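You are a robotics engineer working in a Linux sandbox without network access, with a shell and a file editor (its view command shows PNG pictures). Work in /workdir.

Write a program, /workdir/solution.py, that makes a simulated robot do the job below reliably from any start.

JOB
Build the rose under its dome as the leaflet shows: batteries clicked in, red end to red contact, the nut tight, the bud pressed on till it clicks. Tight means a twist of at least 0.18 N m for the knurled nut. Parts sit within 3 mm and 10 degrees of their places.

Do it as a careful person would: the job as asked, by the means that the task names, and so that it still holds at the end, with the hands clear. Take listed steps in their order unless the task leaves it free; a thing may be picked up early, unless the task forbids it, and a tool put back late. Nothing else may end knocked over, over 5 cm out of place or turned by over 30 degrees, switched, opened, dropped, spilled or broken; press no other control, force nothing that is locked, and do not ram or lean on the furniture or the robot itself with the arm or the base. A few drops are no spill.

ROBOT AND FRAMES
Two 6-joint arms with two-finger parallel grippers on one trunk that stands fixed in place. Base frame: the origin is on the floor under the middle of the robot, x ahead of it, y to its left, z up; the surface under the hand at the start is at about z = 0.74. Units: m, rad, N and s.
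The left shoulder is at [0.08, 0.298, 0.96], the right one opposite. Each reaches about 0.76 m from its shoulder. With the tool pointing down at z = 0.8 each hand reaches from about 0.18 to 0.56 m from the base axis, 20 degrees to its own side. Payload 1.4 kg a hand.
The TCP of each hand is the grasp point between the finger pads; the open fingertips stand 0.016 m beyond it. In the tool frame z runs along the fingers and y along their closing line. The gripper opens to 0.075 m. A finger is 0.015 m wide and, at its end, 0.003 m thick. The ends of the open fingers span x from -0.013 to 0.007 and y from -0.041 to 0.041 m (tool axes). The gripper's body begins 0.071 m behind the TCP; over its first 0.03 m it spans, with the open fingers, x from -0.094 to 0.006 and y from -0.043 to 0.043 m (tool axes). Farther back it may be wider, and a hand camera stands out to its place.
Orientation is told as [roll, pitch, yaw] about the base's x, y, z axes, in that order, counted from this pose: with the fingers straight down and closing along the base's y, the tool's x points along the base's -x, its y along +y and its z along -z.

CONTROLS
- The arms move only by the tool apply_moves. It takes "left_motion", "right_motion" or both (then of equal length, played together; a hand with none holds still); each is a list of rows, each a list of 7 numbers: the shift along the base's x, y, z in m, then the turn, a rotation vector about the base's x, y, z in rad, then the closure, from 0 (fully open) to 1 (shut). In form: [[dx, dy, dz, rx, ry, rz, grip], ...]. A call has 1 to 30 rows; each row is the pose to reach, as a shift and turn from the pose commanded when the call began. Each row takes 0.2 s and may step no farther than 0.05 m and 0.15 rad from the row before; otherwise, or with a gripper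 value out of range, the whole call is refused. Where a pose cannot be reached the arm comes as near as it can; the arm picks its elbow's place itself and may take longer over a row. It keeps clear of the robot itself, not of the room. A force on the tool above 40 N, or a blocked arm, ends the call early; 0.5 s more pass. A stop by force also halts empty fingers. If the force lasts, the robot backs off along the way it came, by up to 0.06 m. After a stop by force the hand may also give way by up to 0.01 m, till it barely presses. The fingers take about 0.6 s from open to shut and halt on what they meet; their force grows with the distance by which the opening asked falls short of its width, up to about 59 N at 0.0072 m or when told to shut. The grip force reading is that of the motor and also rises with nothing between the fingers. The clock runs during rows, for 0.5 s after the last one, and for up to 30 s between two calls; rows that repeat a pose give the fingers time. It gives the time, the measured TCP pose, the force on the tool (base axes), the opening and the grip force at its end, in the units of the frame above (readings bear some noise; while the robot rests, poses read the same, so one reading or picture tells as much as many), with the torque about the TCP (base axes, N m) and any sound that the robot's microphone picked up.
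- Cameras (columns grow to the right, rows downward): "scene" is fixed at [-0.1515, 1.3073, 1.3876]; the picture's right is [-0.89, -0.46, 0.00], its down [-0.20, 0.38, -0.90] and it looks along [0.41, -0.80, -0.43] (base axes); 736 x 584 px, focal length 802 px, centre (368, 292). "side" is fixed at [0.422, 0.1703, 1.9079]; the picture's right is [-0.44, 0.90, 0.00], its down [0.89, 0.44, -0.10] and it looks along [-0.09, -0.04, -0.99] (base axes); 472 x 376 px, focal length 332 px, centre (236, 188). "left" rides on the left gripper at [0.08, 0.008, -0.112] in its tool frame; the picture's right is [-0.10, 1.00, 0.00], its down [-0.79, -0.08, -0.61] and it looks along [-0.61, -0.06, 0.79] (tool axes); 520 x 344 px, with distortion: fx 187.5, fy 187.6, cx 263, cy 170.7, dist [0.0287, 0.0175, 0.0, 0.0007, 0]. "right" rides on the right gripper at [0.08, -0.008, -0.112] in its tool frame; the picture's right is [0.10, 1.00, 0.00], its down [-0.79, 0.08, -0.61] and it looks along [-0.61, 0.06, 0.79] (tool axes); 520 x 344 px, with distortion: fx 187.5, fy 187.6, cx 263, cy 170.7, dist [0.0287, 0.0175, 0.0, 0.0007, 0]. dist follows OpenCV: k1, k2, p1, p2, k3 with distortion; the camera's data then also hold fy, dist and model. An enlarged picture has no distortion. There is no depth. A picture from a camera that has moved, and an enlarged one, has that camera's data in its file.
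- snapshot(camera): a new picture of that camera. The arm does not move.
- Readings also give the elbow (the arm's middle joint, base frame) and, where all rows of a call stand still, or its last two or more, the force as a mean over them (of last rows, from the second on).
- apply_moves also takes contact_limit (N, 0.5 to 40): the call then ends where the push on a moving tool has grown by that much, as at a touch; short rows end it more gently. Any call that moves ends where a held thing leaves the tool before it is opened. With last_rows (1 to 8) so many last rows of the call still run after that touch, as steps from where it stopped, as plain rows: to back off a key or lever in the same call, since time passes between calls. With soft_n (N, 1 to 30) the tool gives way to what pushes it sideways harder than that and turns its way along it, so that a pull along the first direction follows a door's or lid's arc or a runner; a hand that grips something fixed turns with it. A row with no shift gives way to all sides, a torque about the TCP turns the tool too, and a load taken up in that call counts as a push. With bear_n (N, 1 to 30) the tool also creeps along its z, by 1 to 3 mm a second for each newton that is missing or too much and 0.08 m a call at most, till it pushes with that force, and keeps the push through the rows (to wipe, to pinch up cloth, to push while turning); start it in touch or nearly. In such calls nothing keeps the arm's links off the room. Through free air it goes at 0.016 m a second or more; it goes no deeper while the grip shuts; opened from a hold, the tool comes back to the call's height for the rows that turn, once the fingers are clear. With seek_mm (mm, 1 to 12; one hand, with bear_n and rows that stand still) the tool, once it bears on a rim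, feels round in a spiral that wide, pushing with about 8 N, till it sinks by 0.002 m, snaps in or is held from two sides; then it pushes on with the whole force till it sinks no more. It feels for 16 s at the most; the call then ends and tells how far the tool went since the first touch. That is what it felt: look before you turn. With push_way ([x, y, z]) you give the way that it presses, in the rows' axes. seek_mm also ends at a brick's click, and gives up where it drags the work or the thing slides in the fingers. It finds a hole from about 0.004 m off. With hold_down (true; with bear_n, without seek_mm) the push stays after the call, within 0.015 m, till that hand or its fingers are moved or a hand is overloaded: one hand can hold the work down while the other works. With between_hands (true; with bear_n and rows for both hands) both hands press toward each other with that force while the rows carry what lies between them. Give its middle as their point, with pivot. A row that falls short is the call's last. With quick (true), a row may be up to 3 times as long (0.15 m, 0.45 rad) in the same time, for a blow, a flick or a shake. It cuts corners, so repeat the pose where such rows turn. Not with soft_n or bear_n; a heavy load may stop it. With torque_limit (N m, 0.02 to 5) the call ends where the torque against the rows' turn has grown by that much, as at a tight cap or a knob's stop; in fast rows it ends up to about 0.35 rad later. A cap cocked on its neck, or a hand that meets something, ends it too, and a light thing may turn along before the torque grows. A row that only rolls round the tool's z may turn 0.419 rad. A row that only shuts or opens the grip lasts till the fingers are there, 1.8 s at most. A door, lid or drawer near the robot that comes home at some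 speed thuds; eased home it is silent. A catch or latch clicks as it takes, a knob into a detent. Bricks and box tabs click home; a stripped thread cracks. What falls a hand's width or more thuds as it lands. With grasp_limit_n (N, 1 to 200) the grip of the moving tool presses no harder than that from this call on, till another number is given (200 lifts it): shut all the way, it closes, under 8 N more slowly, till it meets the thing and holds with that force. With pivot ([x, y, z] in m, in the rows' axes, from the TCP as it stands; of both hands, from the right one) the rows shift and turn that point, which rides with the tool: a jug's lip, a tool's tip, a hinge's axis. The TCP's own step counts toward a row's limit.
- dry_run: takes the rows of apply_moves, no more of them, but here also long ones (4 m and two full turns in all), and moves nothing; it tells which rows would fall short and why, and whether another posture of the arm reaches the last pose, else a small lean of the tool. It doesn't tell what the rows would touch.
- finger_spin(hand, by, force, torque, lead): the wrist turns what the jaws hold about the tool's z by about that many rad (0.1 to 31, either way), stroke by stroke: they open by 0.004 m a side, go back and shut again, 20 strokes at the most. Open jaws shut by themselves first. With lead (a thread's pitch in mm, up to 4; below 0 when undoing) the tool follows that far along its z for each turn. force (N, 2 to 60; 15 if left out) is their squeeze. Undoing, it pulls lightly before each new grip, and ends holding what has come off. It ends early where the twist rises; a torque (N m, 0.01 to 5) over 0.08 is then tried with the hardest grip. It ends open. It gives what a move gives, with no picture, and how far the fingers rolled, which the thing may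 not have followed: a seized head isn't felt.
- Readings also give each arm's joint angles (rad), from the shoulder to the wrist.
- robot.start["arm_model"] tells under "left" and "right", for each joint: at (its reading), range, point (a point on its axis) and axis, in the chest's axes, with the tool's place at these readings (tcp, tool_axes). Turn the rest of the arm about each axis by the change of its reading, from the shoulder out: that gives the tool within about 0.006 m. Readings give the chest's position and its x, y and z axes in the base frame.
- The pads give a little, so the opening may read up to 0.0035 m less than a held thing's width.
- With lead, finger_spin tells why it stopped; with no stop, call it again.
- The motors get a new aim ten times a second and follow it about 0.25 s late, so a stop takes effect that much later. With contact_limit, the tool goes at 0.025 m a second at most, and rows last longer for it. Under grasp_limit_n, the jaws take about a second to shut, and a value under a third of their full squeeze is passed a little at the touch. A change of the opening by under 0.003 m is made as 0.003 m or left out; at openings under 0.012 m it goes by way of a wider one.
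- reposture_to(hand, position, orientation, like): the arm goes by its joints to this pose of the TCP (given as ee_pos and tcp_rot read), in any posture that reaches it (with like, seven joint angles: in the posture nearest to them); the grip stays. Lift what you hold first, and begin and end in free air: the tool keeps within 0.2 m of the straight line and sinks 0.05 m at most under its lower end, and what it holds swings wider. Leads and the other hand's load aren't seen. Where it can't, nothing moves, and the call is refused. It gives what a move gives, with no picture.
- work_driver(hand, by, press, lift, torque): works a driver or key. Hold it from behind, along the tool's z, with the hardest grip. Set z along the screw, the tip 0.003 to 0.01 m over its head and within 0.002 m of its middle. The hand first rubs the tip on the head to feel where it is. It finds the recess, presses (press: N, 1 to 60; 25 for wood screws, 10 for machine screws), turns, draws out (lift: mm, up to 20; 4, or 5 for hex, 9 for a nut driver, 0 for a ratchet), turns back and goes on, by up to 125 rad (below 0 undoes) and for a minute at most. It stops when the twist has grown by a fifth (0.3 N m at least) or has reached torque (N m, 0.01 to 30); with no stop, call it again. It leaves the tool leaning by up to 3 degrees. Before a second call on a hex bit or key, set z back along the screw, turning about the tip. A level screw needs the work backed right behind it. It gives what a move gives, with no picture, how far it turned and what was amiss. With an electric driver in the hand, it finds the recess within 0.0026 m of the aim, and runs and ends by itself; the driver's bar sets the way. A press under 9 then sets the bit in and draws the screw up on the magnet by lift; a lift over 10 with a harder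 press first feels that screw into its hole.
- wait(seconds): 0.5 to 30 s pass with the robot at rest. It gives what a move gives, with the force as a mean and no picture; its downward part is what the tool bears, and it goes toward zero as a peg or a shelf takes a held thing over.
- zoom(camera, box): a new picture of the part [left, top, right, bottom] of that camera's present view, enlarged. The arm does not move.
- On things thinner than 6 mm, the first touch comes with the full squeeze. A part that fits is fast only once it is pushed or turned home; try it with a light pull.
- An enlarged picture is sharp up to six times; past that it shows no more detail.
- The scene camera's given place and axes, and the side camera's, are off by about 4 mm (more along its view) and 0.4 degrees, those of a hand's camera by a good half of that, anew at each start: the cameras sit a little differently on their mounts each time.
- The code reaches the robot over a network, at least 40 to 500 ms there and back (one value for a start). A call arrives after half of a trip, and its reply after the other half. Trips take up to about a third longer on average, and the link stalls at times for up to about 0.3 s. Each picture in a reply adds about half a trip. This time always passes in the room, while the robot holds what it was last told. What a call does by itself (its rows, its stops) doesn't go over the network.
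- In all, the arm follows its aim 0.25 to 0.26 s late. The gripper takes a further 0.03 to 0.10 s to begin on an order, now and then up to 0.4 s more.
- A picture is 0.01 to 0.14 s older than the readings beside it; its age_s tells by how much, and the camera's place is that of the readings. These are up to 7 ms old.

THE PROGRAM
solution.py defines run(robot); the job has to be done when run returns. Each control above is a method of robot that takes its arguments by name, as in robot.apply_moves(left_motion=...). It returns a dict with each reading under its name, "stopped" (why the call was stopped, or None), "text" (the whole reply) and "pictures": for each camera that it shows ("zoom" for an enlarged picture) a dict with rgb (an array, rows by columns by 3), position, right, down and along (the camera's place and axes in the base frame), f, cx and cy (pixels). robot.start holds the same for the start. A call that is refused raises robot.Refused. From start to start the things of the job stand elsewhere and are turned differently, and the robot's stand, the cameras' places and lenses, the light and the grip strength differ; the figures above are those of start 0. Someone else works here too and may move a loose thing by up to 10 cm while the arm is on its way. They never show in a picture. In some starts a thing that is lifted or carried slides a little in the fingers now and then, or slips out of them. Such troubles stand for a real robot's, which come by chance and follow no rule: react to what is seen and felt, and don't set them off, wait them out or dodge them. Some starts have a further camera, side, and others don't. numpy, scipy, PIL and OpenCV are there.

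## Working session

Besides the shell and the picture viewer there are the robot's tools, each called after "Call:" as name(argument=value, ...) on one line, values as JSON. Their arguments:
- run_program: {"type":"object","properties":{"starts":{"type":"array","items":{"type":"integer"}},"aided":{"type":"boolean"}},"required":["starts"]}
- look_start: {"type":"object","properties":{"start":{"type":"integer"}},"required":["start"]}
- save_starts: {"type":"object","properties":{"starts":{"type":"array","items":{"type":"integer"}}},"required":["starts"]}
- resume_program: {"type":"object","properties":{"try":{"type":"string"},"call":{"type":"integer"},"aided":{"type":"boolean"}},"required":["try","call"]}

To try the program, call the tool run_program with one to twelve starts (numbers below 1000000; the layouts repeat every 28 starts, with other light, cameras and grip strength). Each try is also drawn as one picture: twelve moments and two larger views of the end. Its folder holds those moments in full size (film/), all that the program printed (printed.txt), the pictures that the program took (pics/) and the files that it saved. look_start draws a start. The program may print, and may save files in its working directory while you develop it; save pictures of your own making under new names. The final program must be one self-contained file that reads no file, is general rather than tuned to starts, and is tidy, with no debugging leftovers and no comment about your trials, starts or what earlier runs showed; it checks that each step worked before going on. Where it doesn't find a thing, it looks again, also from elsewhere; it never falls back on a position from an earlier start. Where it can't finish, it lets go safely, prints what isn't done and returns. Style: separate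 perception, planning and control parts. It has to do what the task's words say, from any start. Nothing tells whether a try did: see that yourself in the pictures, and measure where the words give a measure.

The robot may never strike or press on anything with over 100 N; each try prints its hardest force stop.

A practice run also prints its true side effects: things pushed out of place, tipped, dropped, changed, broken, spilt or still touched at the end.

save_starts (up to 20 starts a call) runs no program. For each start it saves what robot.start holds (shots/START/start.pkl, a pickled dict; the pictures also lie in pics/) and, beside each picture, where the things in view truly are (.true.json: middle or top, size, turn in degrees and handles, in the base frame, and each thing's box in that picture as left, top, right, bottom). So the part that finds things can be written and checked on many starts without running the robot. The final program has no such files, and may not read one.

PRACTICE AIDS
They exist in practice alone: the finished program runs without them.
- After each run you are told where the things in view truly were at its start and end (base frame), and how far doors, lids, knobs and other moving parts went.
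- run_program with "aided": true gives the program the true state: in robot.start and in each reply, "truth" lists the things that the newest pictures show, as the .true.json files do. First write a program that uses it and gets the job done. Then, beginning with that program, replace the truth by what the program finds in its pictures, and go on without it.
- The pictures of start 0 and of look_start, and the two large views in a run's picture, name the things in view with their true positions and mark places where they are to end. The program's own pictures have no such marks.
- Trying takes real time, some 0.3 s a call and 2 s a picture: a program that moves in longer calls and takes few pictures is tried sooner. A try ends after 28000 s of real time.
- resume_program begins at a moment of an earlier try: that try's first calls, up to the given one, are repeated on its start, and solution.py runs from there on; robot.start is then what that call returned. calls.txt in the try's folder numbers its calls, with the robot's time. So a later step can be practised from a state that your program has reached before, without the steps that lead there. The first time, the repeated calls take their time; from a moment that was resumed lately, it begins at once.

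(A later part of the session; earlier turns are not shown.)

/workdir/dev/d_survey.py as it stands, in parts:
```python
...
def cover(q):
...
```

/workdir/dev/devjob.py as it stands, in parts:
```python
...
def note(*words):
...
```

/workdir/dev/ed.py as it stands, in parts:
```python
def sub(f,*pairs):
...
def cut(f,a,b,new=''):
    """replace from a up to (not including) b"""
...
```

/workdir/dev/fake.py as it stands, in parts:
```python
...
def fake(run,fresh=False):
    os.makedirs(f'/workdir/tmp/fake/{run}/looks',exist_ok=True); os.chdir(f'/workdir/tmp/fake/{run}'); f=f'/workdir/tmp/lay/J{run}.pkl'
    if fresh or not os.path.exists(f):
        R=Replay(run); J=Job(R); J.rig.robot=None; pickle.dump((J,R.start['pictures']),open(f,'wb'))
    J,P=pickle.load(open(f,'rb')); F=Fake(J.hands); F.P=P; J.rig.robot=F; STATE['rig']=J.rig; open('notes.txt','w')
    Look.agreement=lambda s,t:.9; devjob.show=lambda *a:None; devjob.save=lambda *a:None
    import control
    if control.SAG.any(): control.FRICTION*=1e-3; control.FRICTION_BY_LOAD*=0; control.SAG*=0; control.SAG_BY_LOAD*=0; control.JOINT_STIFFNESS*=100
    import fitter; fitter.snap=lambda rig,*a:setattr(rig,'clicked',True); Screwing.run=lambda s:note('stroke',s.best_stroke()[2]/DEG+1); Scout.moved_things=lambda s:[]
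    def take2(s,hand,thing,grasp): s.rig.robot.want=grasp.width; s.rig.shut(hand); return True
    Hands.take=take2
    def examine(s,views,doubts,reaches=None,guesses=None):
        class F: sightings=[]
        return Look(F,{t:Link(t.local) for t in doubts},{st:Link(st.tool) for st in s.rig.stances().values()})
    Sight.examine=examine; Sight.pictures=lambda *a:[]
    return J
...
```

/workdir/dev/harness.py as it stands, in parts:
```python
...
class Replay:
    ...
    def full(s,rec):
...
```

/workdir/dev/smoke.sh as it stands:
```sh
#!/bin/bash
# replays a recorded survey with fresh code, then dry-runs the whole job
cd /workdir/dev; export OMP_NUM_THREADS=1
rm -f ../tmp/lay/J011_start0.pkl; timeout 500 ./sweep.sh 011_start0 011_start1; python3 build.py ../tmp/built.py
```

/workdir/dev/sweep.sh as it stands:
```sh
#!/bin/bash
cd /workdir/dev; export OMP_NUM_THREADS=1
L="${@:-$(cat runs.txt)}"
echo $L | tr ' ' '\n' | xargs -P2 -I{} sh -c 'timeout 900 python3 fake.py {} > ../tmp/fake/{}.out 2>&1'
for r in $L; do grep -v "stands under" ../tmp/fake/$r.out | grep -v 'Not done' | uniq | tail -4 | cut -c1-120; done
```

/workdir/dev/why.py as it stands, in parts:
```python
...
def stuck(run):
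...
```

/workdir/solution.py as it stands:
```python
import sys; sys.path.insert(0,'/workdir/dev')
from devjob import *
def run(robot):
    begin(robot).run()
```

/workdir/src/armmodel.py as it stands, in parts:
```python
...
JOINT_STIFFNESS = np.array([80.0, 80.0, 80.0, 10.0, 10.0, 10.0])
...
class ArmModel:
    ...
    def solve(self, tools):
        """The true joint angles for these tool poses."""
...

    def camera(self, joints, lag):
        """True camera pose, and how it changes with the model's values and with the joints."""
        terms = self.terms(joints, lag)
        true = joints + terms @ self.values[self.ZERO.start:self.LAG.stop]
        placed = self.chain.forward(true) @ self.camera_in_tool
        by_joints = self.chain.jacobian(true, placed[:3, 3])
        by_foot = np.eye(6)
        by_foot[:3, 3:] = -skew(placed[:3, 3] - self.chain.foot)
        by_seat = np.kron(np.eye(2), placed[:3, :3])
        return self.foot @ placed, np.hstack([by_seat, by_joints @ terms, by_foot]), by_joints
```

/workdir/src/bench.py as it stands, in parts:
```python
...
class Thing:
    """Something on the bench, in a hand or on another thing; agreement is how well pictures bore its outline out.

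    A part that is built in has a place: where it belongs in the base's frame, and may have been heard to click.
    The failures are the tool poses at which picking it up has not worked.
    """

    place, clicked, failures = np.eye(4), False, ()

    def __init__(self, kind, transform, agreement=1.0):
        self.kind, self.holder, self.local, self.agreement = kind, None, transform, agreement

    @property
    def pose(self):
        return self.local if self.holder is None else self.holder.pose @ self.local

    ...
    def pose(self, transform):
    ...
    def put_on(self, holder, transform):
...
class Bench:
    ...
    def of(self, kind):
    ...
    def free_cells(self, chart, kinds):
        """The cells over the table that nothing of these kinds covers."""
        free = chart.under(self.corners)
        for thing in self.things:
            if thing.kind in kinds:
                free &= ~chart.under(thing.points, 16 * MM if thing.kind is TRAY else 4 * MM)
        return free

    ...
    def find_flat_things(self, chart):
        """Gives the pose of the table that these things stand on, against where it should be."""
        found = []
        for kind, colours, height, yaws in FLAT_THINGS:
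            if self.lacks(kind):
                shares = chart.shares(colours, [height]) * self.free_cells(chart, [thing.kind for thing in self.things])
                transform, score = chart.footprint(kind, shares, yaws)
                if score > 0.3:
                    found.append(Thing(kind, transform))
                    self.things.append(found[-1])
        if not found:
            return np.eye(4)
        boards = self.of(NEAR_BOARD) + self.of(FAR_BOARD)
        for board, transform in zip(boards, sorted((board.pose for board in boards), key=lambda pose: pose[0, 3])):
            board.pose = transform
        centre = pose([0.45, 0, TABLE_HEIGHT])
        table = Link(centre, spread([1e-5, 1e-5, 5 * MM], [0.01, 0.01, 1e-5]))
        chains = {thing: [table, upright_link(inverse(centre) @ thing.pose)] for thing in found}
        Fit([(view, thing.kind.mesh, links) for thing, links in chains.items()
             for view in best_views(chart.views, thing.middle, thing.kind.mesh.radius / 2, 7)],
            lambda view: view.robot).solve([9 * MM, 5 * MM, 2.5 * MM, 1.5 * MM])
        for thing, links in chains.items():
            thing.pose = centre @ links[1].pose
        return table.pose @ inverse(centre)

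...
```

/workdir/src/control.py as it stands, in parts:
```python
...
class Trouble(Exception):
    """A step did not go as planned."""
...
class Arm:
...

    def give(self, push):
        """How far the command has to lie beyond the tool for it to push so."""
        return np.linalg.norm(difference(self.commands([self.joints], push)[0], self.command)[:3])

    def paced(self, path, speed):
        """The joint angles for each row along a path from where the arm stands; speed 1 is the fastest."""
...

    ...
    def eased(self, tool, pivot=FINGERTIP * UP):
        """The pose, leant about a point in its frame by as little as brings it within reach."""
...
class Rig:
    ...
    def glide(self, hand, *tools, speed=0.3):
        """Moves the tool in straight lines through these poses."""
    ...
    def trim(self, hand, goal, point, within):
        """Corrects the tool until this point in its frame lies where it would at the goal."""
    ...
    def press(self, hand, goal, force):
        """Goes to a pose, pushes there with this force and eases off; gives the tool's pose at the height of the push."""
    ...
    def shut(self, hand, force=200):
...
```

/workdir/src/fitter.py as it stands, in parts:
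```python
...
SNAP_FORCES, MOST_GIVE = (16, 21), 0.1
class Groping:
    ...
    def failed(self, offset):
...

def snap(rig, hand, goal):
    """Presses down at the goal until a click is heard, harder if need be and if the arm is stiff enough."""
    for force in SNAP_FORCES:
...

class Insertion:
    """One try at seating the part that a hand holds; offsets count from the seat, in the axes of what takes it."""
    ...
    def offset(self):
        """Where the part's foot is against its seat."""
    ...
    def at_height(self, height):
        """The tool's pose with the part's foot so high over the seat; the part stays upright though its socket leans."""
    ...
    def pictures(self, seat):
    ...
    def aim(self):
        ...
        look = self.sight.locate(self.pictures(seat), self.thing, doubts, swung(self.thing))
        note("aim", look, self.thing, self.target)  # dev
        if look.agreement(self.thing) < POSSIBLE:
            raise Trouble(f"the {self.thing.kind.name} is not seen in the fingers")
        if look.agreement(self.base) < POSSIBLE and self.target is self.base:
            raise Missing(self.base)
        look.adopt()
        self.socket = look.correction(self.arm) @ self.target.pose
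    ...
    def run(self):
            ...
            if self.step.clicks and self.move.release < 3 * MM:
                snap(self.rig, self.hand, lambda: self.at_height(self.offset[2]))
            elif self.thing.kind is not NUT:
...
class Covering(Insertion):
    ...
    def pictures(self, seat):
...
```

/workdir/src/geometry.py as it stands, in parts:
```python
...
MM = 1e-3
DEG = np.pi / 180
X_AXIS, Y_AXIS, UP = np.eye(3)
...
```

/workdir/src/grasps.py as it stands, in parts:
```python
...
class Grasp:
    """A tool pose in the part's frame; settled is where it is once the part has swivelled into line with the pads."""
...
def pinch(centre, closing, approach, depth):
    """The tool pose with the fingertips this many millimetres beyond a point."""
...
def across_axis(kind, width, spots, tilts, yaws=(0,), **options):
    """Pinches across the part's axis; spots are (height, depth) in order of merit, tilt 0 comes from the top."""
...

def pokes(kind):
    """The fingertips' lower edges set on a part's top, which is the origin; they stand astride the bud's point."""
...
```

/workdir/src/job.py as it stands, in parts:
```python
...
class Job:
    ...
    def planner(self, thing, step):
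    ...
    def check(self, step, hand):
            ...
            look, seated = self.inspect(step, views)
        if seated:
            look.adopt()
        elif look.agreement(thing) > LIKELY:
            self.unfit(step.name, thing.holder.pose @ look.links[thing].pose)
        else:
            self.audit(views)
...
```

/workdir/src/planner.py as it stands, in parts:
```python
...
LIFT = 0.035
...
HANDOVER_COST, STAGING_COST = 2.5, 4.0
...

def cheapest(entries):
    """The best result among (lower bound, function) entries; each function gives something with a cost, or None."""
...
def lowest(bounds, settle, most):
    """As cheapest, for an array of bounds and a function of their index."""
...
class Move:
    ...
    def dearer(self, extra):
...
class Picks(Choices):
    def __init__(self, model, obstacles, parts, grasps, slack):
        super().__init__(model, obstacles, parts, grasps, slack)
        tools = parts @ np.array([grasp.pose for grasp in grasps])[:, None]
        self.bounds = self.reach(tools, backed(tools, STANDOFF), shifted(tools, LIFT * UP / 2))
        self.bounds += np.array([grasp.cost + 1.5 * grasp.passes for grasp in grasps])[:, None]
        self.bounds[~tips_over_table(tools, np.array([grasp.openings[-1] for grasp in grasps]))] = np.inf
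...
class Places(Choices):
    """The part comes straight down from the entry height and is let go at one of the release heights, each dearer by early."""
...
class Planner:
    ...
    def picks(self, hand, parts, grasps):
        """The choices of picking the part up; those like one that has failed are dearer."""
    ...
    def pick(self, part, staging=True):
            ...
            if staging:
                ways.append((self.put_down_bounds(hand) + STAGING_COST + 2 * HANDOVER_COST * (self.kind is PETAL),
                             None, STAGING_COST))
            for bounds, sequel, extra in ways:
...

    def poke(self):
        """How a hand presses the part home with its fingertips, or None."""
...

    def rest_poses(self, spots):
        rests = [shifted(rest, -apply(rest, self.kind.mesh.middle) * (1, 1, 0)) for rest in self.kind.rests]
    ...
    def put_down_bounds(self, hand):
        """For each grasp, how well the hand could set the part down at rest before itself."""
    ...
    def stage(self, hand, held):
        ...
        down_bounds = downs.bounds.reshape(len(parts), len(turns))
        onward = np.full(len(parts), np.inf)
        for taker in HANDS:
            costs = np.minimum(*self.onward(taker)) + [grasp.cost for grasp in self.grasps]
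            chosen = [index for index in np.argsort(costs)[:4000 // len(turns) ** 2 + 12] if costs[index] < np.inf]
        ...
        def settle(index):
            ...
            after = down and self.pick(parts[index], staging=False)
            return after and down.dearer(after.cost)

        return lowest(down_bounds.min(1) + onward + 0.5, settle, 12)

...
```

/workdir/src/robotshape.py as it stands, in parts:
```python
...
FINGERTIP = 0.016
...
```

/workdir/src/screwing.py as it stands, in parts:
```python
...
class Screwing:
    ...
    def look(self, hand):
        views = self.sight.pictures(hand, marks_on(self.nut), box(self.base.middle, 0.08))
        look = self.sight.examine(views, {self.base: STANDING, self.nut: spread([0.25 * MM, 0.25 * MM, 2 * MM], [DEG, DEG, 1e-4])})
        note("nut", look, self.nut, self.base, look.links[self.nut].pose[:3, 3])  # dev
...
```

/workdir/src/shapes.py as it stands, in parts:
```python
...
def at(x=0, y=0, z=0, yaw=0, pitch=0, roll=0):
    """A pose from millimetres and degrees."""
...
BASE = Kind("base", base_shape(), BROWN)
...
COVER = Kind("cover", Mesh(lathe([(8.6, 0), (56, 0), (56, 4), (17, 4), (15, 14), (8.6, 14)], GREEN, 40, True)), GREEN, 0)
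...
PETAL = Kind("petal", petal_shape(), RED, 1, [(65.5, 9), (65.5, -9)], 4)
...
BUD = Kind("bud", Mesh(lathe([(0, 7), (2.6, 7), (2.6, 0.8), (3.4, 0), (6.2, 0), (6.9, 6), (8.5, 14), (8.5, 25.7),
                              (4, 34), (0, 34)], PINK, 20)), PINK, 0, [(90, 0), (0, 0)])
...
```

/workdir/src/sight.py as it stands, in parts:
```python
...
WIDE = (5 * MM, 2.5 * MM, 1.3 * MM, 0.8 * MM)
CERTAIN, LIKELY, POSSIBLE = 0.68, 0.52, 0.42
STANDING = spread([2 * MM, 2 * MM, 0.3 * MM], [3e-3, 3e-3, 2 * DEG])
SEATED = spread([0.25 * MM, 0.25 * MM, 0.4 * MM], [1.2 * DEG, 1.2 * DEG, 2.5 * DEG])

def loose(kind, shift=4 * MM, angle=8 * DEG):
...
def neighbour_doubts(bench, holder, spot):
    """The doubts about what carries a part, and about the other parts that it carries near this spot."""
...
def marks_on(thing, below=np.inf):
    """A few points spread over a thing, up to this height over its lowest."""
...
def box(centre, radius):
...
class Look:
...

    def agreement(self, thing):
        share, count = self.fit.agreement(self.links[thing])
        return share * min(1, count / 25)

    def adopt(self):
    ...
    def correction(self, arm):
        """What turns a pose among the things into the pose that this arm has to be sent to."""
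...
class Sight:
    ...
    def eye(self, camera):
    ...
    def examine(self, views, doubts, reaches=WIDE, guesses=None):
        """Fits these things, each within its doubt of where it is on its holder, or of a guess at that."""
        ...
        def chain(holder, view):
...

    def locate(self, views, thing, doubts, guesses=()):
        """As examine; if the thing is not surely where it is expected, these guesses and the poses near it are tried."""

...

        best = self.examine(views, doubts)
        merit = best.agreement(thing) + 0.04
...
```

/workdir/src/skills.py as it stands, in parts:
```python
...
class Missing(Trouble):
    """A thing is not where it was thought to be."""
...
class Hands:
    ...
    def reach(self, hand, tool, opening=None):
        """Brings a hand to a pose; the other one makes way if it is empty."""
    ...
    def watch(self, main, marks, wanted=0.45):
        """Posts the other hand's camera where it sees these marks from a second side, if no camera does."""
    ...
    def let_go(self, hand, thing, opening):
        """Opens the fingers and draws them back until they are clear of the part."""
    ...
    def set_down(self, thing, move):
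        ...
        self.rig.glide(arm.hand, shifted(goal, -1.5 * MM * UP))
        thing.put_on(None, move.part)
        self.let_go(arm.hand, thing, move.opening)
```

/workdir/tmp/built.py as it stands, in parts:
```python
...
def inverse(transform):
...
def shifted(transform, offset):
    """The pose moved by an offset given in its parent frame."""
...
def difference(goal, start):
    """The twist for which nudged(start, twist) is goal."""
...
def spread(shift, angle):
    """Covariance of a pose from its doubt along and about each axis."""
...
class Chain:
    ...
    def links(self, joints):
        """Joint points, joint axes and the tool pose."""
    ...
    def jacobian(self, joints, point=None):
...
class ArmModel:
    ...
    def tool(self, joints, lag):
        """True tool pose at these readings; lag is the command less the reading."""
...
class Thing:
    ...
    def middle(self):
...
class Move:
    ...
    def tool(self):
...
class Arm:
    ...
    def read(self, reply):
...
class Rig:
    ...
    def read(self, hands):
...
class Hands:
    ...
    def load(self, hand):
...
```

```bash
cd /workdir; grep -h -B1 -A12 ' moved ' runs/033_start32/notes.txt runs/033_start36/notes.txt | cut -c1-140 | head -50; for s in 32 34 35; do grep -B4 -A14 'petal is not where' runs/033_start$s/notes.txt | cut -c1-140; echo; done
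```

```text
[371] ===== front leaf t=484
[372] moved bud 36.5 17.1
[389] refit near board 0.55
[389] refit small ring 0.54
[389] refit leaf 0.56
[389] refit bud 0.61
[389] PLAN left leaf right 1.4 36.6 w 14.0 None
[392] before pick leaf 0.89 d[-1.3 0.4 -1.4 7deg] ri/sc
[393] at grasp [ 0.3 -2.6 -1.7] elbow 1.08
[395] at grasp [-0.8 0.4 0.7] elbow 1.07
[396] shut 12.4 53.3
[399] hold leaf 0.90 d[-0.1 1.0 -0.4 3deg] ri/sc
[399] seat 1.1 15.1 36.0
[403] aim leaf 0.88 d[0.8 -0.2 -1.7 1deg] stem 0.92 d[-0.0 -0.0 -0.2 2deg] ri/sc
--
[1028] TROUBLE no hand can seat the bud
[1029] moved bud 37.0 19.3
[1047] refit tray 0.51
[1047] refit bud 0.67
[1047] PLAN bud left 4.2 14.6 w 15.5 None
[1050] before pick bud 0.81 d[1.0 0.5 -1.0 1deg] le/sc
[1051] at grasp [-1.7 1.3 1. ] elbow 1.84
[1053] at grasp [1.4 2.6 0.7] elbow 1.83
[1055] at grasp [-0.1 -0.2 0.6] elbow 1.83
[1056] shut 15.5 57.9
[1059] hold bud 0.68 d[1.4 0.0 -0.5 0deg] le/sc
[1059] stage [453. 278.3 748.6]
[1063] PLAN bud left 4.0 13.0 w 15.5 None
[1066] before pick bud 0.85 d[-1.4 2.1 -1.3 2deg] le/sc
[501] CHECK petal 0.86 d[0.5 -1.0 0.4 4deg] calyx 0.75 d[0.3 0.1 0.3 2deg] [ 0.5 -1. 0.4] 4 ri/si
[501] ===== right petal t=676
[502] PLAN back petal left 3.6 12.6 w 4.0 None
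[505] before pick petal 0.10 d[1.1 -1.9 0.3 7deg] le/sc
[505] TROUBLE the petal is not where it was
[526] refit far board 0.69
[526] refit petal 0.02
[526] refit petal 0.84
[526] [0.5666 0.2321] [('petal', 0.73), ('petal', 0.53), ('petal', 0.37)]
[526] found petal 0.73 [569.2 239.3 743.9] 5.6
[526] PLAN back petal left 3.5 11.5 w 4.0 None
[529] before pick petal 0.86 d[-1.6 0.0 -1.7 1deg] le/sc
[530] at grasp [ 0.5 -0.2 1.7] elbow 1.16
[531] shut 0.0 11.2
[533] TROUBLE the fingers missed the petal
[534] PLAN back petal left 4.1 11.3 w 4.0 None
[537] before pick petal 0.77 d[0.1 0.3 -2.6 1deg] le/sc
[539] at grasp [ 2.4 -1.2 1.6] elbow 1.93
[541] at grasp [0.3 1.6 0.7] elbow 1.94
--
[572] CHECK petal 0.88 d[1.2 -0.4 0.3 3deg] calyx 0.74 d[0.0 0.1 0.0 1deg] [ 1.2 -0.4 0.3] 3 ri/sc/si
[572] ===== back petal t=789
[573] PLAN front petal left 4.4 10.8 w 4.0 None
[576] before pick petal 0.25 d[2.7 1.2 -0.1 10deg] le/sc
[576] TROUBLE the petal is not where it was
[597] refit tray 0.52
[597] refit petal 0.19
[597] [0.5837 0.2313] [('petal', 0.75), ('petal', 0.53), ('petal', 0.41)]
[597] found petal 0.75 [586.4 235.3 744.3] 6.3
[597] PLAN front petal left 3.2 10.6 w 4.0 None
[600] before pick petal 0.85 d[-1.0 0.0 -2.2 1deg] le/sc
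[601] at grasp [ 2.1 -0.9 1.2] elbow 0.97
[603] at grasp [-1.5 -0.1 -0.6] elbow 0.99
[604] shut 3.0 52.8
[607] hold petal 0.77 d[-2.5 0.6 -0.2 0deg] le/sc
[612] before handover petal 0.82 d[0.9 0.0 -0.9 1deg] ri/si/le
[613] at grasp [ 0.2 -0.2 2.2] elbow 1.91
[614] shut 3.1 52.5
[618] hold petal 0.82 d[-1.3 0.5 3.1 1deg] ri/le

[602] before pick petal 0.89 d[0.0 -0.2 -0.4 0deg] le/si
[603] on it [0.8 -0.1 0.3 0deg]
[604] dragged [-2.2 -1.2 -5.5 1deg]
[607] before pick petal 0.14 d[1.6 -0.3 -1.2 7deg] le/sc
[607] TROUBLE the petal is not where it was
[628] refit large ring 0.57
[628] refit petal 0.04
[628] [0.7259 0.0546] [('petal', 0.72), ('petal', 0.47), ('petal', 0.43)]
[628] found petal 0.72 [735.5 46.2 744.5] 5.6
[628] PLAN front petal left 0.6 58.1 w 0.0 makeshift [ 0. 40. 0.]
[631] before pick petal 0.89 d[-0.1 -0.1 -3.0 2deg] le/si
[631] PLAN front petal left 1.3 58.1 w 0.0 makeshift [-55.4 23. 0. ]
[634] before pick petal 0.87 d[0.6 -0.3 -0.2 1deg] le/si
[635] on it [0.7 -0.4 0.2 0deg]
[636] dragged [-0.3 -1.6 -2.1 0deg]
[639] before pick petal 0.16 d[5.9 -1.2 -1.5 12deg] le/sc
[639] TROUBLE the petal is not where it was
[658] refit large ring 0.59
[658] refit petal 0.07
[658] [0.7166 0.0528] [('petal', 0.69), ('petal', 0.39), ('petal', 0.38)]
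[658] found petal 0.69 [726.9 48.4 743.9] 4.5
[658] PLAN front petal left 2.3 58.1 w 4.5 makeshift None
[661] before pick petal 0.89 d[-0.2 -0.1 -2.5 2deg] le/si
[661] PLAN front petal left 1.3 53.8 w 0.0 makeshift [-55.4 23. 0. ]
[664] before pick petal 0.82 d[0.2 -0.6 0.0 0deg] le/si
[665] on it [0.9 0.6 -0.0 0deg]
[666] dragged [0.4 -1.3 -2.3 0deg]
[669] before pick petal 0.35 d[11.9 -0.3 -1.7 15deg] le/sc
[669] TROUBLE the petal is not where it was
[688] refit large ring 0.63
[688] refit petal 0.12
[688] [0.6994 0.0626] [('petal', 0.75), ('petal', 0.48), ('petal', 0.41)]
[688] found petal 0.75 [705.5 56.4 744.2] 5.2
[688] PLAN front petal left 2.2 53.7 w 4.6 makeshift None
[691] before pick petal 0.85 d[-0.4 0.0 -1.9 1deg] le/sc
[691] PLAN front petal left 3.8 49.0 w 4.4 makeshift None
[694] before pick petal 0.85 d[-0.2 -0.1 -0.5 0deg] le/sc
[695] at grasp [ 0.5 1.2 -0.9] elbow 0.65
[696] shut 1.7 35.3
[699] hold petal 0.86 d[-0.2 -0.9 3.1 7deg] le/sc
[705] before handover petal 0.86 d[0.1 -0.4 0.7 2deg] ri/sc/si
[706] at grasp [-0.6 0.9 0.8] elbow 2.25
[707] shut 4.4 34.9

[612] shut 44.1 16.2
[615] hold petal 0.85 d[3.5 0.2 -0.9 2deg] le/ri
[620] PLAN right petal left 2.0 31.1 w 3.0 None
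[623] before pick petal 0.39 d[-2.7 -2.0 -7.6 22deg] le/si
[623] TROUBLE the petal is not where it was
[642] refit cradle 0.62
[642] refit small ring 0.7
[642] refit petal 0.09
[642] [0.367 0.048] [('petal', 0.6), ('petal', 0.57), ('petal', 0.43), ('petal', 0.4), ('petal', 0.39)]
[642] [0.3647 0.0409] [('petal', 0.61), ('petal', 0.57), ('petal', 0.41), ('petal', 0.41), ('petal', 0.4)]
[642] found petal 0.61 [364.7 40.8 745.3] 3.8
[642] PLAN right petal right 3.3 13.1 w 4.0 None
[645] before pick petal 0.81 d[-0.3 0.6 -1.2 3deg] ri/sc
[646] at grasp [-0.6 -0.8 0.4] elbow 1.57
[647] shut 3.0 55.0
[650] hold petal 0.77 d[-0.5 -1.0 0.2 1deg] ri/sc
[655] before handover petal 0.85 d[0.6 0.2 -0.6 1deg] le/sc/ri
[656] at grasp [2. 1.4 2.7] elbow 1.52
[658] at grasp [-0.4 2.5 0.5] elbow 1.54
```

```bash
cd /workdir; cat runs/029_start25/solution.py; cat dev/ed.py; cat src/collision.py | sed -n 1,75p; cat dev/why.py
```

```text
import sys; sys.path.insert(0,'/workdir/dev')
from devjob import *
def run(robot):
    J=begin(robot)
    J.done|={s.name for s in STEPS if s.kind not in (STEM,BUD,DOME)}
    STEPS[15].releases=np.array([.0031])
    J.run()
def sub(f,*pairs):
    f='/workdir/'+f; s=open(f).read()
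    for a,b in zip(pairs[::2],pairs[1::2]):
        assert s.count(a)>=1,(f,a)
        s=s.replace(a,b)
    open(f,'w').write(s)
def cut(f,a,b,new=''):
    """replace from a up to (not including) b"""
    f='/workdir/'+f; s=open(f).read(); i=s.index(a); j=s.index(b,i+1) if b else len(s); open(f,'w').write(s[:i]+new+s[j:])
from functools import lru_cache
import numpy as np
from scipy.spatial import cKDTree
from geometry import *
from kinematics import *
from shapes import *
from robotshape import *

# ----------------------------------------------------------------------------
# Clearances and paths. Moving bodies are points with a pad round each.
# ----------------------------------------------------------------------------
FAR = 0.04
OTHER_BENCH = Mesh(block((150, 790, 740), (900, 1100, 830), UNKNOWN))


def padded(mesh, gap, pad):
    points = mesh.scatter(gap)[0]
    return np.column_stack([points, np.full(len(points), pad)])


def moved(transform, balls):
    points = apply(transform, balls[:, :3])
    return np.concatenate([points, np.broadcast_to(balls[:, 3:], (*points.shape[:-1], 1))], -1)


@lru_cache(256)
def hand_balls(width, fine=True):
    """The gripper at this opening; fine shows the fingertips closely."""
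    fingers = padded(fingers_shape(0.004), 7 * MM, 3.5 * MM)
    if fine:
        tips = padded(fingers_shape(0.004), 1.8 * MM, 0.3 * MM)
        fingers = np.vstack([fingers[fingers[:, 2] < -12 * MM], tips[tips[:, 2] > -12 * MM]])
    fingers[:, 1] += np.sign(fingers[:, 1]) * (width - 0.004) / 2
    return np.vstack([fingers, padded(PALM, 14 * MM, 8 * MM)])


LINK_BALLS = [padded(link, 30 * MM, 18 * MM) for link in ARM_LINKS]


def arm_balls(model, joints, width, load=None, fine=True, first=1):
    """The links from the first one on, the gripper and its load, for one posture or a stack of them."""
    poses = link_poses(model, joints)
    hand = hand_balls(round(width, 3), fine)
    groups = [*LINK_BALLS, hand if load is None else np.vstack([hand, load])]
    return np.concatenate([moved(poses[..., index, :, :], groups[index]) for index in range(first, 5)], -2)


def load_balls(kind, in_hand):
    gap = max(5 * MM, kind.mesh.radius / 8)
    return moved(in_hand, padded(kind.mesh, gap, gap / 2))


def surface(mesh, transform):
    return apply(transform, mesh.scatter(np.clip(np.sqrt(mesh.areas.sum()) / 100, 1.6 * MM, 12 * MM))[0])


class Obstacles:
    """Points to keep clear of, over the table."""

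    def __init__(self, clouds):
        self.tree = cKDTree(np.vstack(clouds), balanced_tree=False, compact_nodes=False)

    @classmethod
    def of(cls, shapes, *clouds):
        return cls([surface(*shape) for shape in [*shapes, (STAND, np.eye(4)), (OTHER_BENCH, np.eye(4))]] + list(clouds))

    def room(self, balls, within=FAR):
        """The least clearance of each set of balls, if it is less than within."""
        distances = self.tree.query(balls[..., :3], distance_upper_bound=within + balls[..., 3].max())[0]
        return np.minimum((distances - balls[..., 3]).min(-1), within)


def table_room(balls):
    return (balls[..., 2] - balls[..., 3] * 0.6).min(-1) - TABLE_HEIGHT

"""why.py RUN: where the dry run got stuck"""
from fake import *
def plan_view(J,size=300,centre=(.45,0),half=.45,mark=()):
    im=np.full((size,size,3),235,np.uint8); k=size/2/half; tris=[]
    C={RED:(40,40,200),GREEN:(40,140,40),BROWN:(30,60,110),WOOD:(120,180,210),BRASS:(0,190,220),PINK:(180,130,240),DARK:(30,30,30),WHITE:(255,255,255),GLASS:(230,220,200)}
    for t in J.bench.things:
        m=t.kind.mesh; P=apply(t.pose,m.points)
        for f,c in zip(m.faces,m.colours):
            p=P[f]; n=unit(np.cross(p[1]-p[0],p[2]-p[0])+1e-15); tris.append((p[:,2].mean(),p,tuple(float(x)*(.55+.45*abs(n[2])) for x in C.get(c,(128,128,128)))))
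    px=lambda p:np.round(np.stack([size/2-k*(p[...,1]-centre[1]),size/2-k*(p[...,0]-centre[0])],-1)*8).astype(np.int32)
    for z,p,c in sorted(tris,key=lambda t:t[0]): cv2.fillConvexPoly(im,px(p),c,cv2.LINE_AA,3)
    for t in mark: cv2.circle(im,tuple(px(t.middle)),int(8*k*.04),(255,0,255),1,cv2.LINE_AA,3)
    return im
def stuck(run):
    J=pickle.load(open(f'/workdir/tmp/fake/{run}/stuck.pkl','rb')); return J,J.next_step()
if __name__=='__main__':
    ims=[]
    for run in sys.argv[1:]:
        J,step=stuck(run); T=[t for t in J.bench.of(step.kind) if not isinstance(t.holder,Thing)]
        for t in T:
            pl=J.planner(t,step); s=''
            for h in HANDS:
                P=Picks(J.models[h],pl.obstacles[h],t.pose@t.kind.turns,pl.grasps,0.05); ok=np.flatnonzero(P.least<np.inf); good=[i for i in ok[np.argsort(P.least[ok])][:400] if P.best(i)]
                d,p=pl.onward(h); s+=f' | {h} r={np.linalg.norm(t.middle[:2]-J.models[h].chain.foot[:2]):.2f} reach {len(ok)} free {len(good)} direct {sum(d[good]<np.inf)} pass {sum(p[good]<np.inf)} down {sum(pl.put_down_bounds(h)[good]<3)} seat {bool(lowest(pl.places[h].least,pl.places[h].best,60))}'
            print(run[4:],step.name,t.middle.round(2),'unrest %.0f'%(t.kind.unrest(t.pose)/DEG),s,flush=True)
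            im=plan_view(J,300,t.middle[:2],.12,[t]); cv2.putText(im,run[4:],(3,14),0,.45,(0,0,0),1); ims.append(im)
    sheet_out(ims[:20],5)
```

```bash
cd /workdir/dev; export OMP_NUM_THREADS=1; cat > t.py <<'E'
from ed import *
# --- give from the arm's model
sub('src/armmodel.py','''    def camera(self, joints, lag):''','''    def give(self, joints, push):
        """How far the command has to lie beyond the tool for it to push so."""
        slopes = self.chain.jacobian(joints)[:3]
        return np.linalg.norm(slopes @ (slopes.T @ push / JOINT_STIFFNESS))

    def camera(self, joints, lag):''')
cut('src/control.py','    def give(self, push):','    def paced(')
# --- pressing home
cut('src/grasps.py','def pokes(kind):','@lru_cache\ndef grasps_of','''def presses(kind):
    """Holds for pressing a part home, counted from its top: the bud is pinched, else the shut fingertips are set on it."""
    if kind is BUD:
        return across_axis(kind, 17, [(-8.3, 3)], range(-45, 46, 5))
    return [Grasp(kind, at(pitch=tilt) @ pinch((0, 0, 0), Y_AXIS, -UP, 0) @ at(np.clip(tilt / 8, -4, 4)), 0.0)
            for tilt in range(-70, 71, 10)]


''')
cut('src/planner.py','    def poke(self):','    def rest_poses','''    def press(self):
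        """How a hand presses the part home, with the arm as stiff as may be, or None."""
        spots, grasps, moves = pose(self.thing.top) @ COVER.turns, presses(self.kind), []
        for hand, model in self.models.items():
            ways = Places(model, self.obstacles[hand], spots, grasps, 0.06, LIFT, np.array([-MM]))
            moves += [move.dearer(500 * model.give(model.solve(move.tool), UP))
                      for move in filter(None, map(ways.best, range(len(grasps))))]
        return min(moves, key=lambda move: move.cost, default=None)

''')
sub('src/job.py','.poke()','.press()')
cut('src/fitter.py','def snap(rig','class Insertion','''def snap(rig, hand, goal, most_give):
    """Presses down at the goal until a click is heard, harder if need be and if the arm is stiff enough."""
    arm = rig.arms[hand]
    for force in SNAP_FORCES:
        if not rig.clicked and arm.model.give(arm.joints, force * UP) < most_give:
            with suppress(Trouble):
                pressed = rig.press(hand, goal(), -force * UP)
                note("snap", force, pressed[:3, 3], rig.clicked, arm.model.give(arm.joints, force * UP))  # dev


def press_home(hands, thing, move):
    """Presses a part that lies on its seat home."""
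    rig, sight, hand, arm, planned = hands.rig, hands.sight, move.hand, hands.arms[move.hand], thing.top
    opening = move.grasp.width and move.opening
    hands.reach(hand, arm.eased(shifted(move.tool, 0.025 * UP)), opening)
    hands.watch(hand, marks_on(thing))
    views = sight.pictures(hand, marks_on(thing), box(thing.top, thing.kind.mesh.radius + 0.015), 2)
    look = sight.anchor(views, {**neighbour_doubts(hands.bench, thing.holder, thing.middle), thing: loose(thing.kind, MM, 2 * DEG)})
    note("before press", look, thing)  # dev
    if look.agreement(thing) < POSSIBLE:
        raise Trouble(f"the {thing.kind.name} is not seen on its seat")
    goal = look.adopt().correction(arm) @ shifted(move.tool, thing.top - planned)
    rig.glide(hand, shifted(goal, 7 * MM * UP))
    rig.trim(hand, shifted(goal, 7 * MM * UP), FINGERTIP * UP, 1.2 * MM)
    rig.glide(hand, shifted(goal, -MM * UP))
    note("on top", difference(arm.pose, goal))  # dev
    if opening:
        rig.shut(hand)
        note("shut", arm.width, difference(arm.pose, goal))  # dev
    snap(rig, hand, lambda: shifted(goal, min(0, arm.pose[2, 3] - goal[2, 3]) * UP), 1.6 * MOST_GIVE)
    thing.clicked = rig.clicked
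    if thing.clicked:
        thing.local = inverse(thing.holder.place) @ thing.place
    hands.let_go(hand, thing, opening)


''')
sub('src/fitter.py','lambda: self.at_height(self.offset[2]))','lambda: self.at_height(self.offset[2]), MOST_GIVE)')
# --- staging
sub('src/bench.py','''    The failures are the tool poses at which picking it up has not worked.''','''    The failures are the tool poses at which picking it up has not worked; the stages are the poses in which it was set down.''',
 'place, clicked, failures = np.eye(4), False, ()','place, clicked, failures, stages = np.eye(4), False, (), ()')
sub('src/planner.py','grasp.cost + 1.5 * grasp.passes for','grasp.cost + 1.5 * (grasp.passes and grasp.kind is not BUD) for',
 '''                ways.append((self.put_down_bounds(hand) + STAGING_COST + 2 * HANDOVER_COST * (self.kind is PETAL),
                             None, STAGING_COST))''','''                extra = STAGING_COST * (1 + len(self.thing.stages)) + 2 * HANDOVER_COST * (self.kind is PETAL)
                ways.append((self.put_down_bounds(hand) + extra, None, extra))''',
 '''        onward = np.full(len(parts), np.inf)
''','''        onward = np.full(len(parts), np.inf)
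        again = sum(1.5 * alike(parts, stage, 0.03, 0.8) for stage in self.thing.stages) + np.zeros(len(parts))
''','down.dearer(after.cost)\n\n        return lowest(down_bounds.min(1) + onward + 0.5','down.dearer(after.cost + again[index])\n\n        return lowest(down_bounds.min(1) + onward + again + 0.5',
 '''            tools = parts @ np.array([grasp.pose for grasp in grasps])[:, None]
            picks.bounds += 0.8 * ((np.linalg.norm(tools[..., :3, 3] - failed[:3, 3], axis=-1) < 0.01)
                                   & ((tools[..., :3, :3] * failed[:3, :3]).sum((-1, -2)) > 2.85))''',
 '''            picks.bounds += 0.8 * alike(parts @ np.array([grasp.pose for grasp in grasps])[:, None], failed, 0.01, 0.4)''',
 '''def cheapest(entries):''','''def alike(poses, other, distance, angle):
    """Which of these poses lie within this distance and angle of another."""
    return ((np.linalg.norm(poses[..., :3, 3] - other[:3, 3], axis=-1) < distance)
            & ((poses[..., :3, :3] * other[:3, :3]).sum((-1, -2)) > 1 + 2 * np.cos(angle)))


def cheapest(entries):''')
sub('src/skills.py','''        thing.put_on(None, move.part)
''','''        thing.put_on(None, move.part)
        thing.stages += (move.part,)
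''')
# --- following the base
sub('src/sight.py','''    def agreement(self, thing):
        share, count = self.fit.agreement(self.links[thing])
        return share * min(1, count / 25)
''','''    def agreement(self, *things):
        shares, counts = np.transpose([self.fit.agreement(self.links[thing]) for thing in things])
        return shares @ counts / max(counts.sum(), 25)

    def misplaced(self, thing):
        """Whether the things that were fitted beside this one should show, but do not."""
        others = [other for other in self.links if other is not thing]
        return sum(self.fit.agreement(self.links[other])[1] for other in others) > 60 and self.agreement(*others) < 0.35
''','''    def locate(self, views, thing, doubts, guesses=()):
        """As examine; if''','''    def anchor(self, views, doubts):
        """As examine; if the base, with what is built on it, has slid, it is followed."""
        look, base = self.examine(views, doubts), next((thing for thing in doubts if thing.kind is BASE), None)
        built = [thing for thing in doubts if thing is base or thing.holder in doubts]
        if base and look.agreement(*built) < LIKELY:
            for shift in SLIDES:
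                wide = self.examine(views, {**doubts, base: ADRIFT}, (12 * MM, 8 * MM, *WIDE), {base: shifted(base.local, shift)})
                note("slid?", shift, "%.2f %.2f" % (look.agreement(*built), wide.agreement(*built)), wide.links[base].pose[:3, 3] - base.local[:3, 3])  # dev
                if wide.agreement(*built) > max(LIKELY, look.agreement(*built) + 0.15):
                    base.local = wide.links[base].pose
                    return self.examine(views, doubts)
        return look

    def locate(self, views, thing, doubts, guesses=()):
        """As anchor; if''','        best = self.examine(views, doubts)','        best = self.anchor(views, doubts)',
'''SEATED = ''','''ADRIFT = spread([8 * MM, 8 * MM, 0.3 * MM], [3e-3, 3e-3, 2 * DEG])
SLIDES = 12 * MM * np.array([0 * UP, X_AXIS, -X_AXIS, Y_AXIS, -Y_AXIS])
SEATED = ''')
sub('src/screwing.py','look = self.sight.examine(views, {self.base','look = self.sight.anchor(views, {self.base')
sub('src/fitter.py','''        if look.agreement(self.thing) < POSSIBLE:
            raise Trouble(f"the {self.thing.kind.name} is not seen in the fingers")
        if look.agreement(self.base) < POSSIBLE and self.target is self.base:
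            raise Missing(self.base)
''','''        if look.agreement(self.thing) < POSSIBLE:
            raise Trouble(f"the {self.thing.kind.name} is not seen in the fingers")
        if look.misplaced(self.thing):
            raise Missing(self.base)
''','note("aim", look, self.thing, self.target)','note("aim", look, self.thing, self.target, "all %.2f" % look.agreement(*list(doubts)[:-1]))')
sub('src/job.py','''        if seated:
            look.adopt()
        elif''','''        if seated:
            look.adopt()
        elif look.misplaced(thing):
            raise Missing(self.bench.of(BASE)[0])
        elif''')
sub('src/bench.py','''            if thing.kind in kinds:
                free''','''            if thing.kind in kinds and thing.holder is None:
                free''','''                shares = chart.shares(colours, [height]) * self.free_cells''','''                colours = colours + [cover.kind.colour for cover in self.of(COVER) if kind is BASE and cover.holder]
                shares = chart.shares(colours, [height]) * self.free_cells''')
E
python3 t.py; cat > t.py <<'E'
from devjob import *
J=again('033_start33',180)
try: J.run()
except End as e: print(e)
E
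timeout 500 python3 t.py; tail -22 ../tmp/off/notes.txt | cut -c1-150
```

```text
call 234: recorded snapshot scene, asked apply_moves None
[181] PLAN nut right 0.2 2.0 w 31.0 None
[185] before pick nut 0.81 d[0.5 -1.5 2.5 1deg] ri/sc
[186] at grasp [-0.7 1.9 0.2] elbow 2.52
[187] shut 29.5 58.7
[190] hold nut 0.80 d[0.1 -0.5 0.0 0deg] ri/le
[190] seat 0.0 1.4 0.0
[195] aim nut 0.82 d[-0.2 0.1 0.3 0deg] base 0.73 d[-0.1 -0.3 0.3 0deg] all 0.70 ri/sc/le
[195] hover [ 2.8 -1.4 14.8]
[199] aim nut 0.81 d[-0.0 0.0 0.0 0deg] base 0.73 d[-0.2 -0.0 0.2 0deg] all 0.70 ri/sc/le
[199] hover [ 0.2 0.3 14.7]
[201] lowered [0. 0. 0.] [ 0.3 -0.3 12.4] [0.4 0.5 4.5] 9.4
[206] raw [-0.1 0. 4.7]
[206] CHECK nut 0.81 d[-0.1 0.0 0.2 0deg] base 0.74 d[-0.5 -0.1 0.2 0deg] [-0.1 0. 0. ] 0 ri/sc/le
[206] stroke right 255.0 21.0
[210] nut nut 0.78 d[-0.1 0.1 -0.1 0deg] base 0.69 d[0.2 -1.1 0.1 0deg] [-0.2 0.2 49.2] ri/sc
[214] idle 0.01 0.01 0.03
[218] swung 255 twist 0.01
[223] nut nut 0.72 d[0.1 0.0 -0.9 0deg] base 0.64 d[0.2 -3.0 0.1 0deg] [-0.2 0.2 48.3] ri/sc
[228] swung 255 twist 0.00
[233] slid? [0. 0. 0.] 0.16 0.67 [ 5.4 -8.2 0.1]
[233] nut nut 0.73 d[-0.1 -0.0 -1.1 0deg] base 0.63 d[0.2 0.4 0.0 0deg] [-0.3 0.2 47.2] ri/sc
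```

```bash
cd /workdir/dev; export OMP_NUM_THREADS=1; cat > t.py <<'E'
from fake import *
for run in open('runs.txt').read().split():
    J=pickle.load(open(f'/workdir/tmp/fake/{run}/stuck.pkl','rb'))
    if 'bud' not in J.fitted: print(run,'no bud'); continue
    J.bench.things=[t for t in J.bench.things if t.kind is not DOME]
    t0=time.time(); th=J.fitted['bud']; m=J.planner(th,STEPS[15]).press()
    print(run,th.middle[:2].round(2), m and (m.hand,'%.2f'%m.cost,'tilt %.0f'%(np.arccos(-m.tool[2,2])/DEG),'open %.0f'%(m.opening*1e3),'give %.0f'%(16e3*J.models[m.hand].give(J.models[m.hand].solve(m.tool),UP))),'%.1fs'%(time.time()-t0),flush=True)
E
timeout 550 python3 t.py
```

```text
011_start0 [0.43 0.11] ('left', '2.11', 'tilt 10', 'open 20', 'give 47') 1.2s
011_start1 [ 0.54 -0.24] ('right', '2.65', 'tilt 15', 'open 20', 'give 61') 0.3s
024_start2 [ 0.46 -0.22] ('right', '1.88', 'tilt 10', 'open 20', 'give 45') 0.5s
012_start3 [ 0.6  -0.08] None 0.1s
024_start4 [ 0.44 -0.21] ('right', '1.75', 'tilt 5', 'open 20', 'give 38') 0.6s
025_start5 [ 0.36 -0.22] ('right', '1.38', 'tilt 5', 'open 20', 'give 28') 0.6s
025_start6 [ 0.48 -0.11] ('right', '2.34', 'tilt 15', 'open 20', 'give 57') 0.5s
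012_start7 [0.52 0.08] ('left', '2.87', 'tilt 20', 'open 20', 'give 73') 0.3s
012_start8 [ 0.48 -0.15] ('right', '2.07', 'tilt 10', 'open 20', 'give 49') 0.5s
026_start9 [ 0.54 -0.33] ('right', '2.38', 'tilt 15', 'open 20', 'give 60') 0.3s
026_start10 [ 0.45 -0.2 ] ('right', '1.84', 'tilt 5', 'open 20', 'give 40') 0.5s
012_start11 [ 0.47 -0.13] ('right', '2.22', 'tilt 10', 'open 20', 'give 51') 0.5s
027_start13 no bud
012_start14 [ 0.46 -0.18] ('right', '1.96', 'tilt 10', 'open 20', 'give 46') 0.5s
012_start15 [ 0.47 -0.16] ('right', '2.02', 'tilt 10', 'open 20', 'give 48') 0.6s
027_start16 no bud
027_start17 [ 0.45 -0.11] ('right', '2.32', 'tilt 10', 'open 20', 'give 53') 0.4s
027_start18 [ 0.48 -0.2 ] ('right', '1.94', 'tilt 10', 'open 20', 'give 46') 0.5s
028_start19 [ 0.46 -0.2 ] ('right', '1.80', 'tilt 5', 'open 20', 'give 40') 0.6s
028_start20 [0.48 0.08] ('left', '2.47', 'tilt 15', 'open 20', 'give 59') 0.6s
028_start21 [ 0.37 -0.2 ] ('right', '1.44', 'tilt 5', 'open 20', 'give 30') 0.7s
028_start22 [ 0.42 -0.21] ('right', '1.65', 'tilt 5', 'open 20', 'give 35') 0.6s
029_start23 [0.47 0.01] ('left', '2.92', 'tilt 20', 'open 20', 'give 71') 0.4s
029_start24 [ 0.47 -0.15] ('right', '2.21', 'tilt 10', 'open 20', 'give 49') 0.5s
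029_start25 [ 0.46 -0.1 ] ('right', '2.08', 'tilt 10', 'open 20', 'give 49') 0.7s
029_start26 [ 0.51 -0.34] ('right', '2.22', 'tilt 10', 'open 20', 'give 51') 0.7s
```

```bash
cd /workdir/dev; export OMP_NUM_THREADS=1; python3 - <<'E'
from ed import *
sub('src/grasps.py','[(-8.3, 3)], range(-45, 46, 5))','[(-8.3, 3), (-7.3, 3)], range(-75, 76, 5))')
sub('src/planner.py','0.06, LIFT, np.array([-MM]))','0.06, LIFT, np.array([-MM, MM]))')
E
sed -i "s/for run in open('runs.txt').read().split():/for run in ['012_start3','012_start7','029_start23','011_start1']:/" t.py; timeout 550 python3 t.py; for r in 027_start13 027_start16; do cat ../tmp/fake/$r.out | uniq | tail -3; done
```

```text
012_start3 [ 0.6  -0.08] ('right', '4.33', 'tilt 40', 'open 20', 'give 113') 1.9s
012_start7 [0.52 0.08] ('left', '2.83', 'tilt 20', 'open 20', 'give 73') 2.3s
029_start23 [0.47 0.01] ('left', '2.85', 'tilt 20', 'open 20', 'give 71') 3.2s
011_start1 [ 0.54 -0.24] ('right', '2.59', 'tilt 20', 'open 20', 'give 67') 2.2s
back battery: the battery is not to be found
Not done: front battery, back battery, cover, nut, stem, front leaf, left leaf, right leaf, calyx, right petal, back petal, left petal, front petal, large ring, small ring, bud, dome
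027_start13 30s robot 393s
back battery: the battery is not to be found
Not done: front battery, back battery, cover, nut, stem, front leaf, left leaf, right leaf, calyx, right petal, back petal, left petal, front petal, large ring, small ring, bud, dome
027_start16 30s robot 392s
```

```bash
cd /workdir; dev/smoke.sh; cat solution.py
```

```text
  File "/workdir/src/sight.py", line 70, in <genexpr>
    return sum(self.fit.agreement(self.links[other])[1] for other in others) > 60 and self.agreement(*others) < 0.35
               ^^^^^^^^^^^^^^^^^^
AttributeError: type object 'F' has no attribute 'agreement'
  File "/workdir/src/sight.py", line 70, in <genexpr>
    return sum(self.fit.agreement(self.links[other])[1] for other in others) > 60 and self.agreement(*others) < 0.35
               ^^^^^^^^^^^^^^^^^^
AttributeError: type object 'F' has no attribute 'agreement'
twice: {}
unused: []
undefined: set()
lines 3889 longest 134
import sys; sys.path.insert(0,'/workdir/dev')
from devjob import *
def run(robot):
    begin(robot).run()
```

```bash
cd /workdir; sed -i 's/Look.agreement=lambda s,t:.9;/Look.agreement=lambda s,*t:.9; Look.misplaced=lambda s,t:False;/' dev/fake.py; dev/smoke.sh
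```

```text
011_start0 57s robot 539s
011_start1 28s robot 588s
twice: {}
unused: []
undefined: set()
lines 3889 longest 134
```

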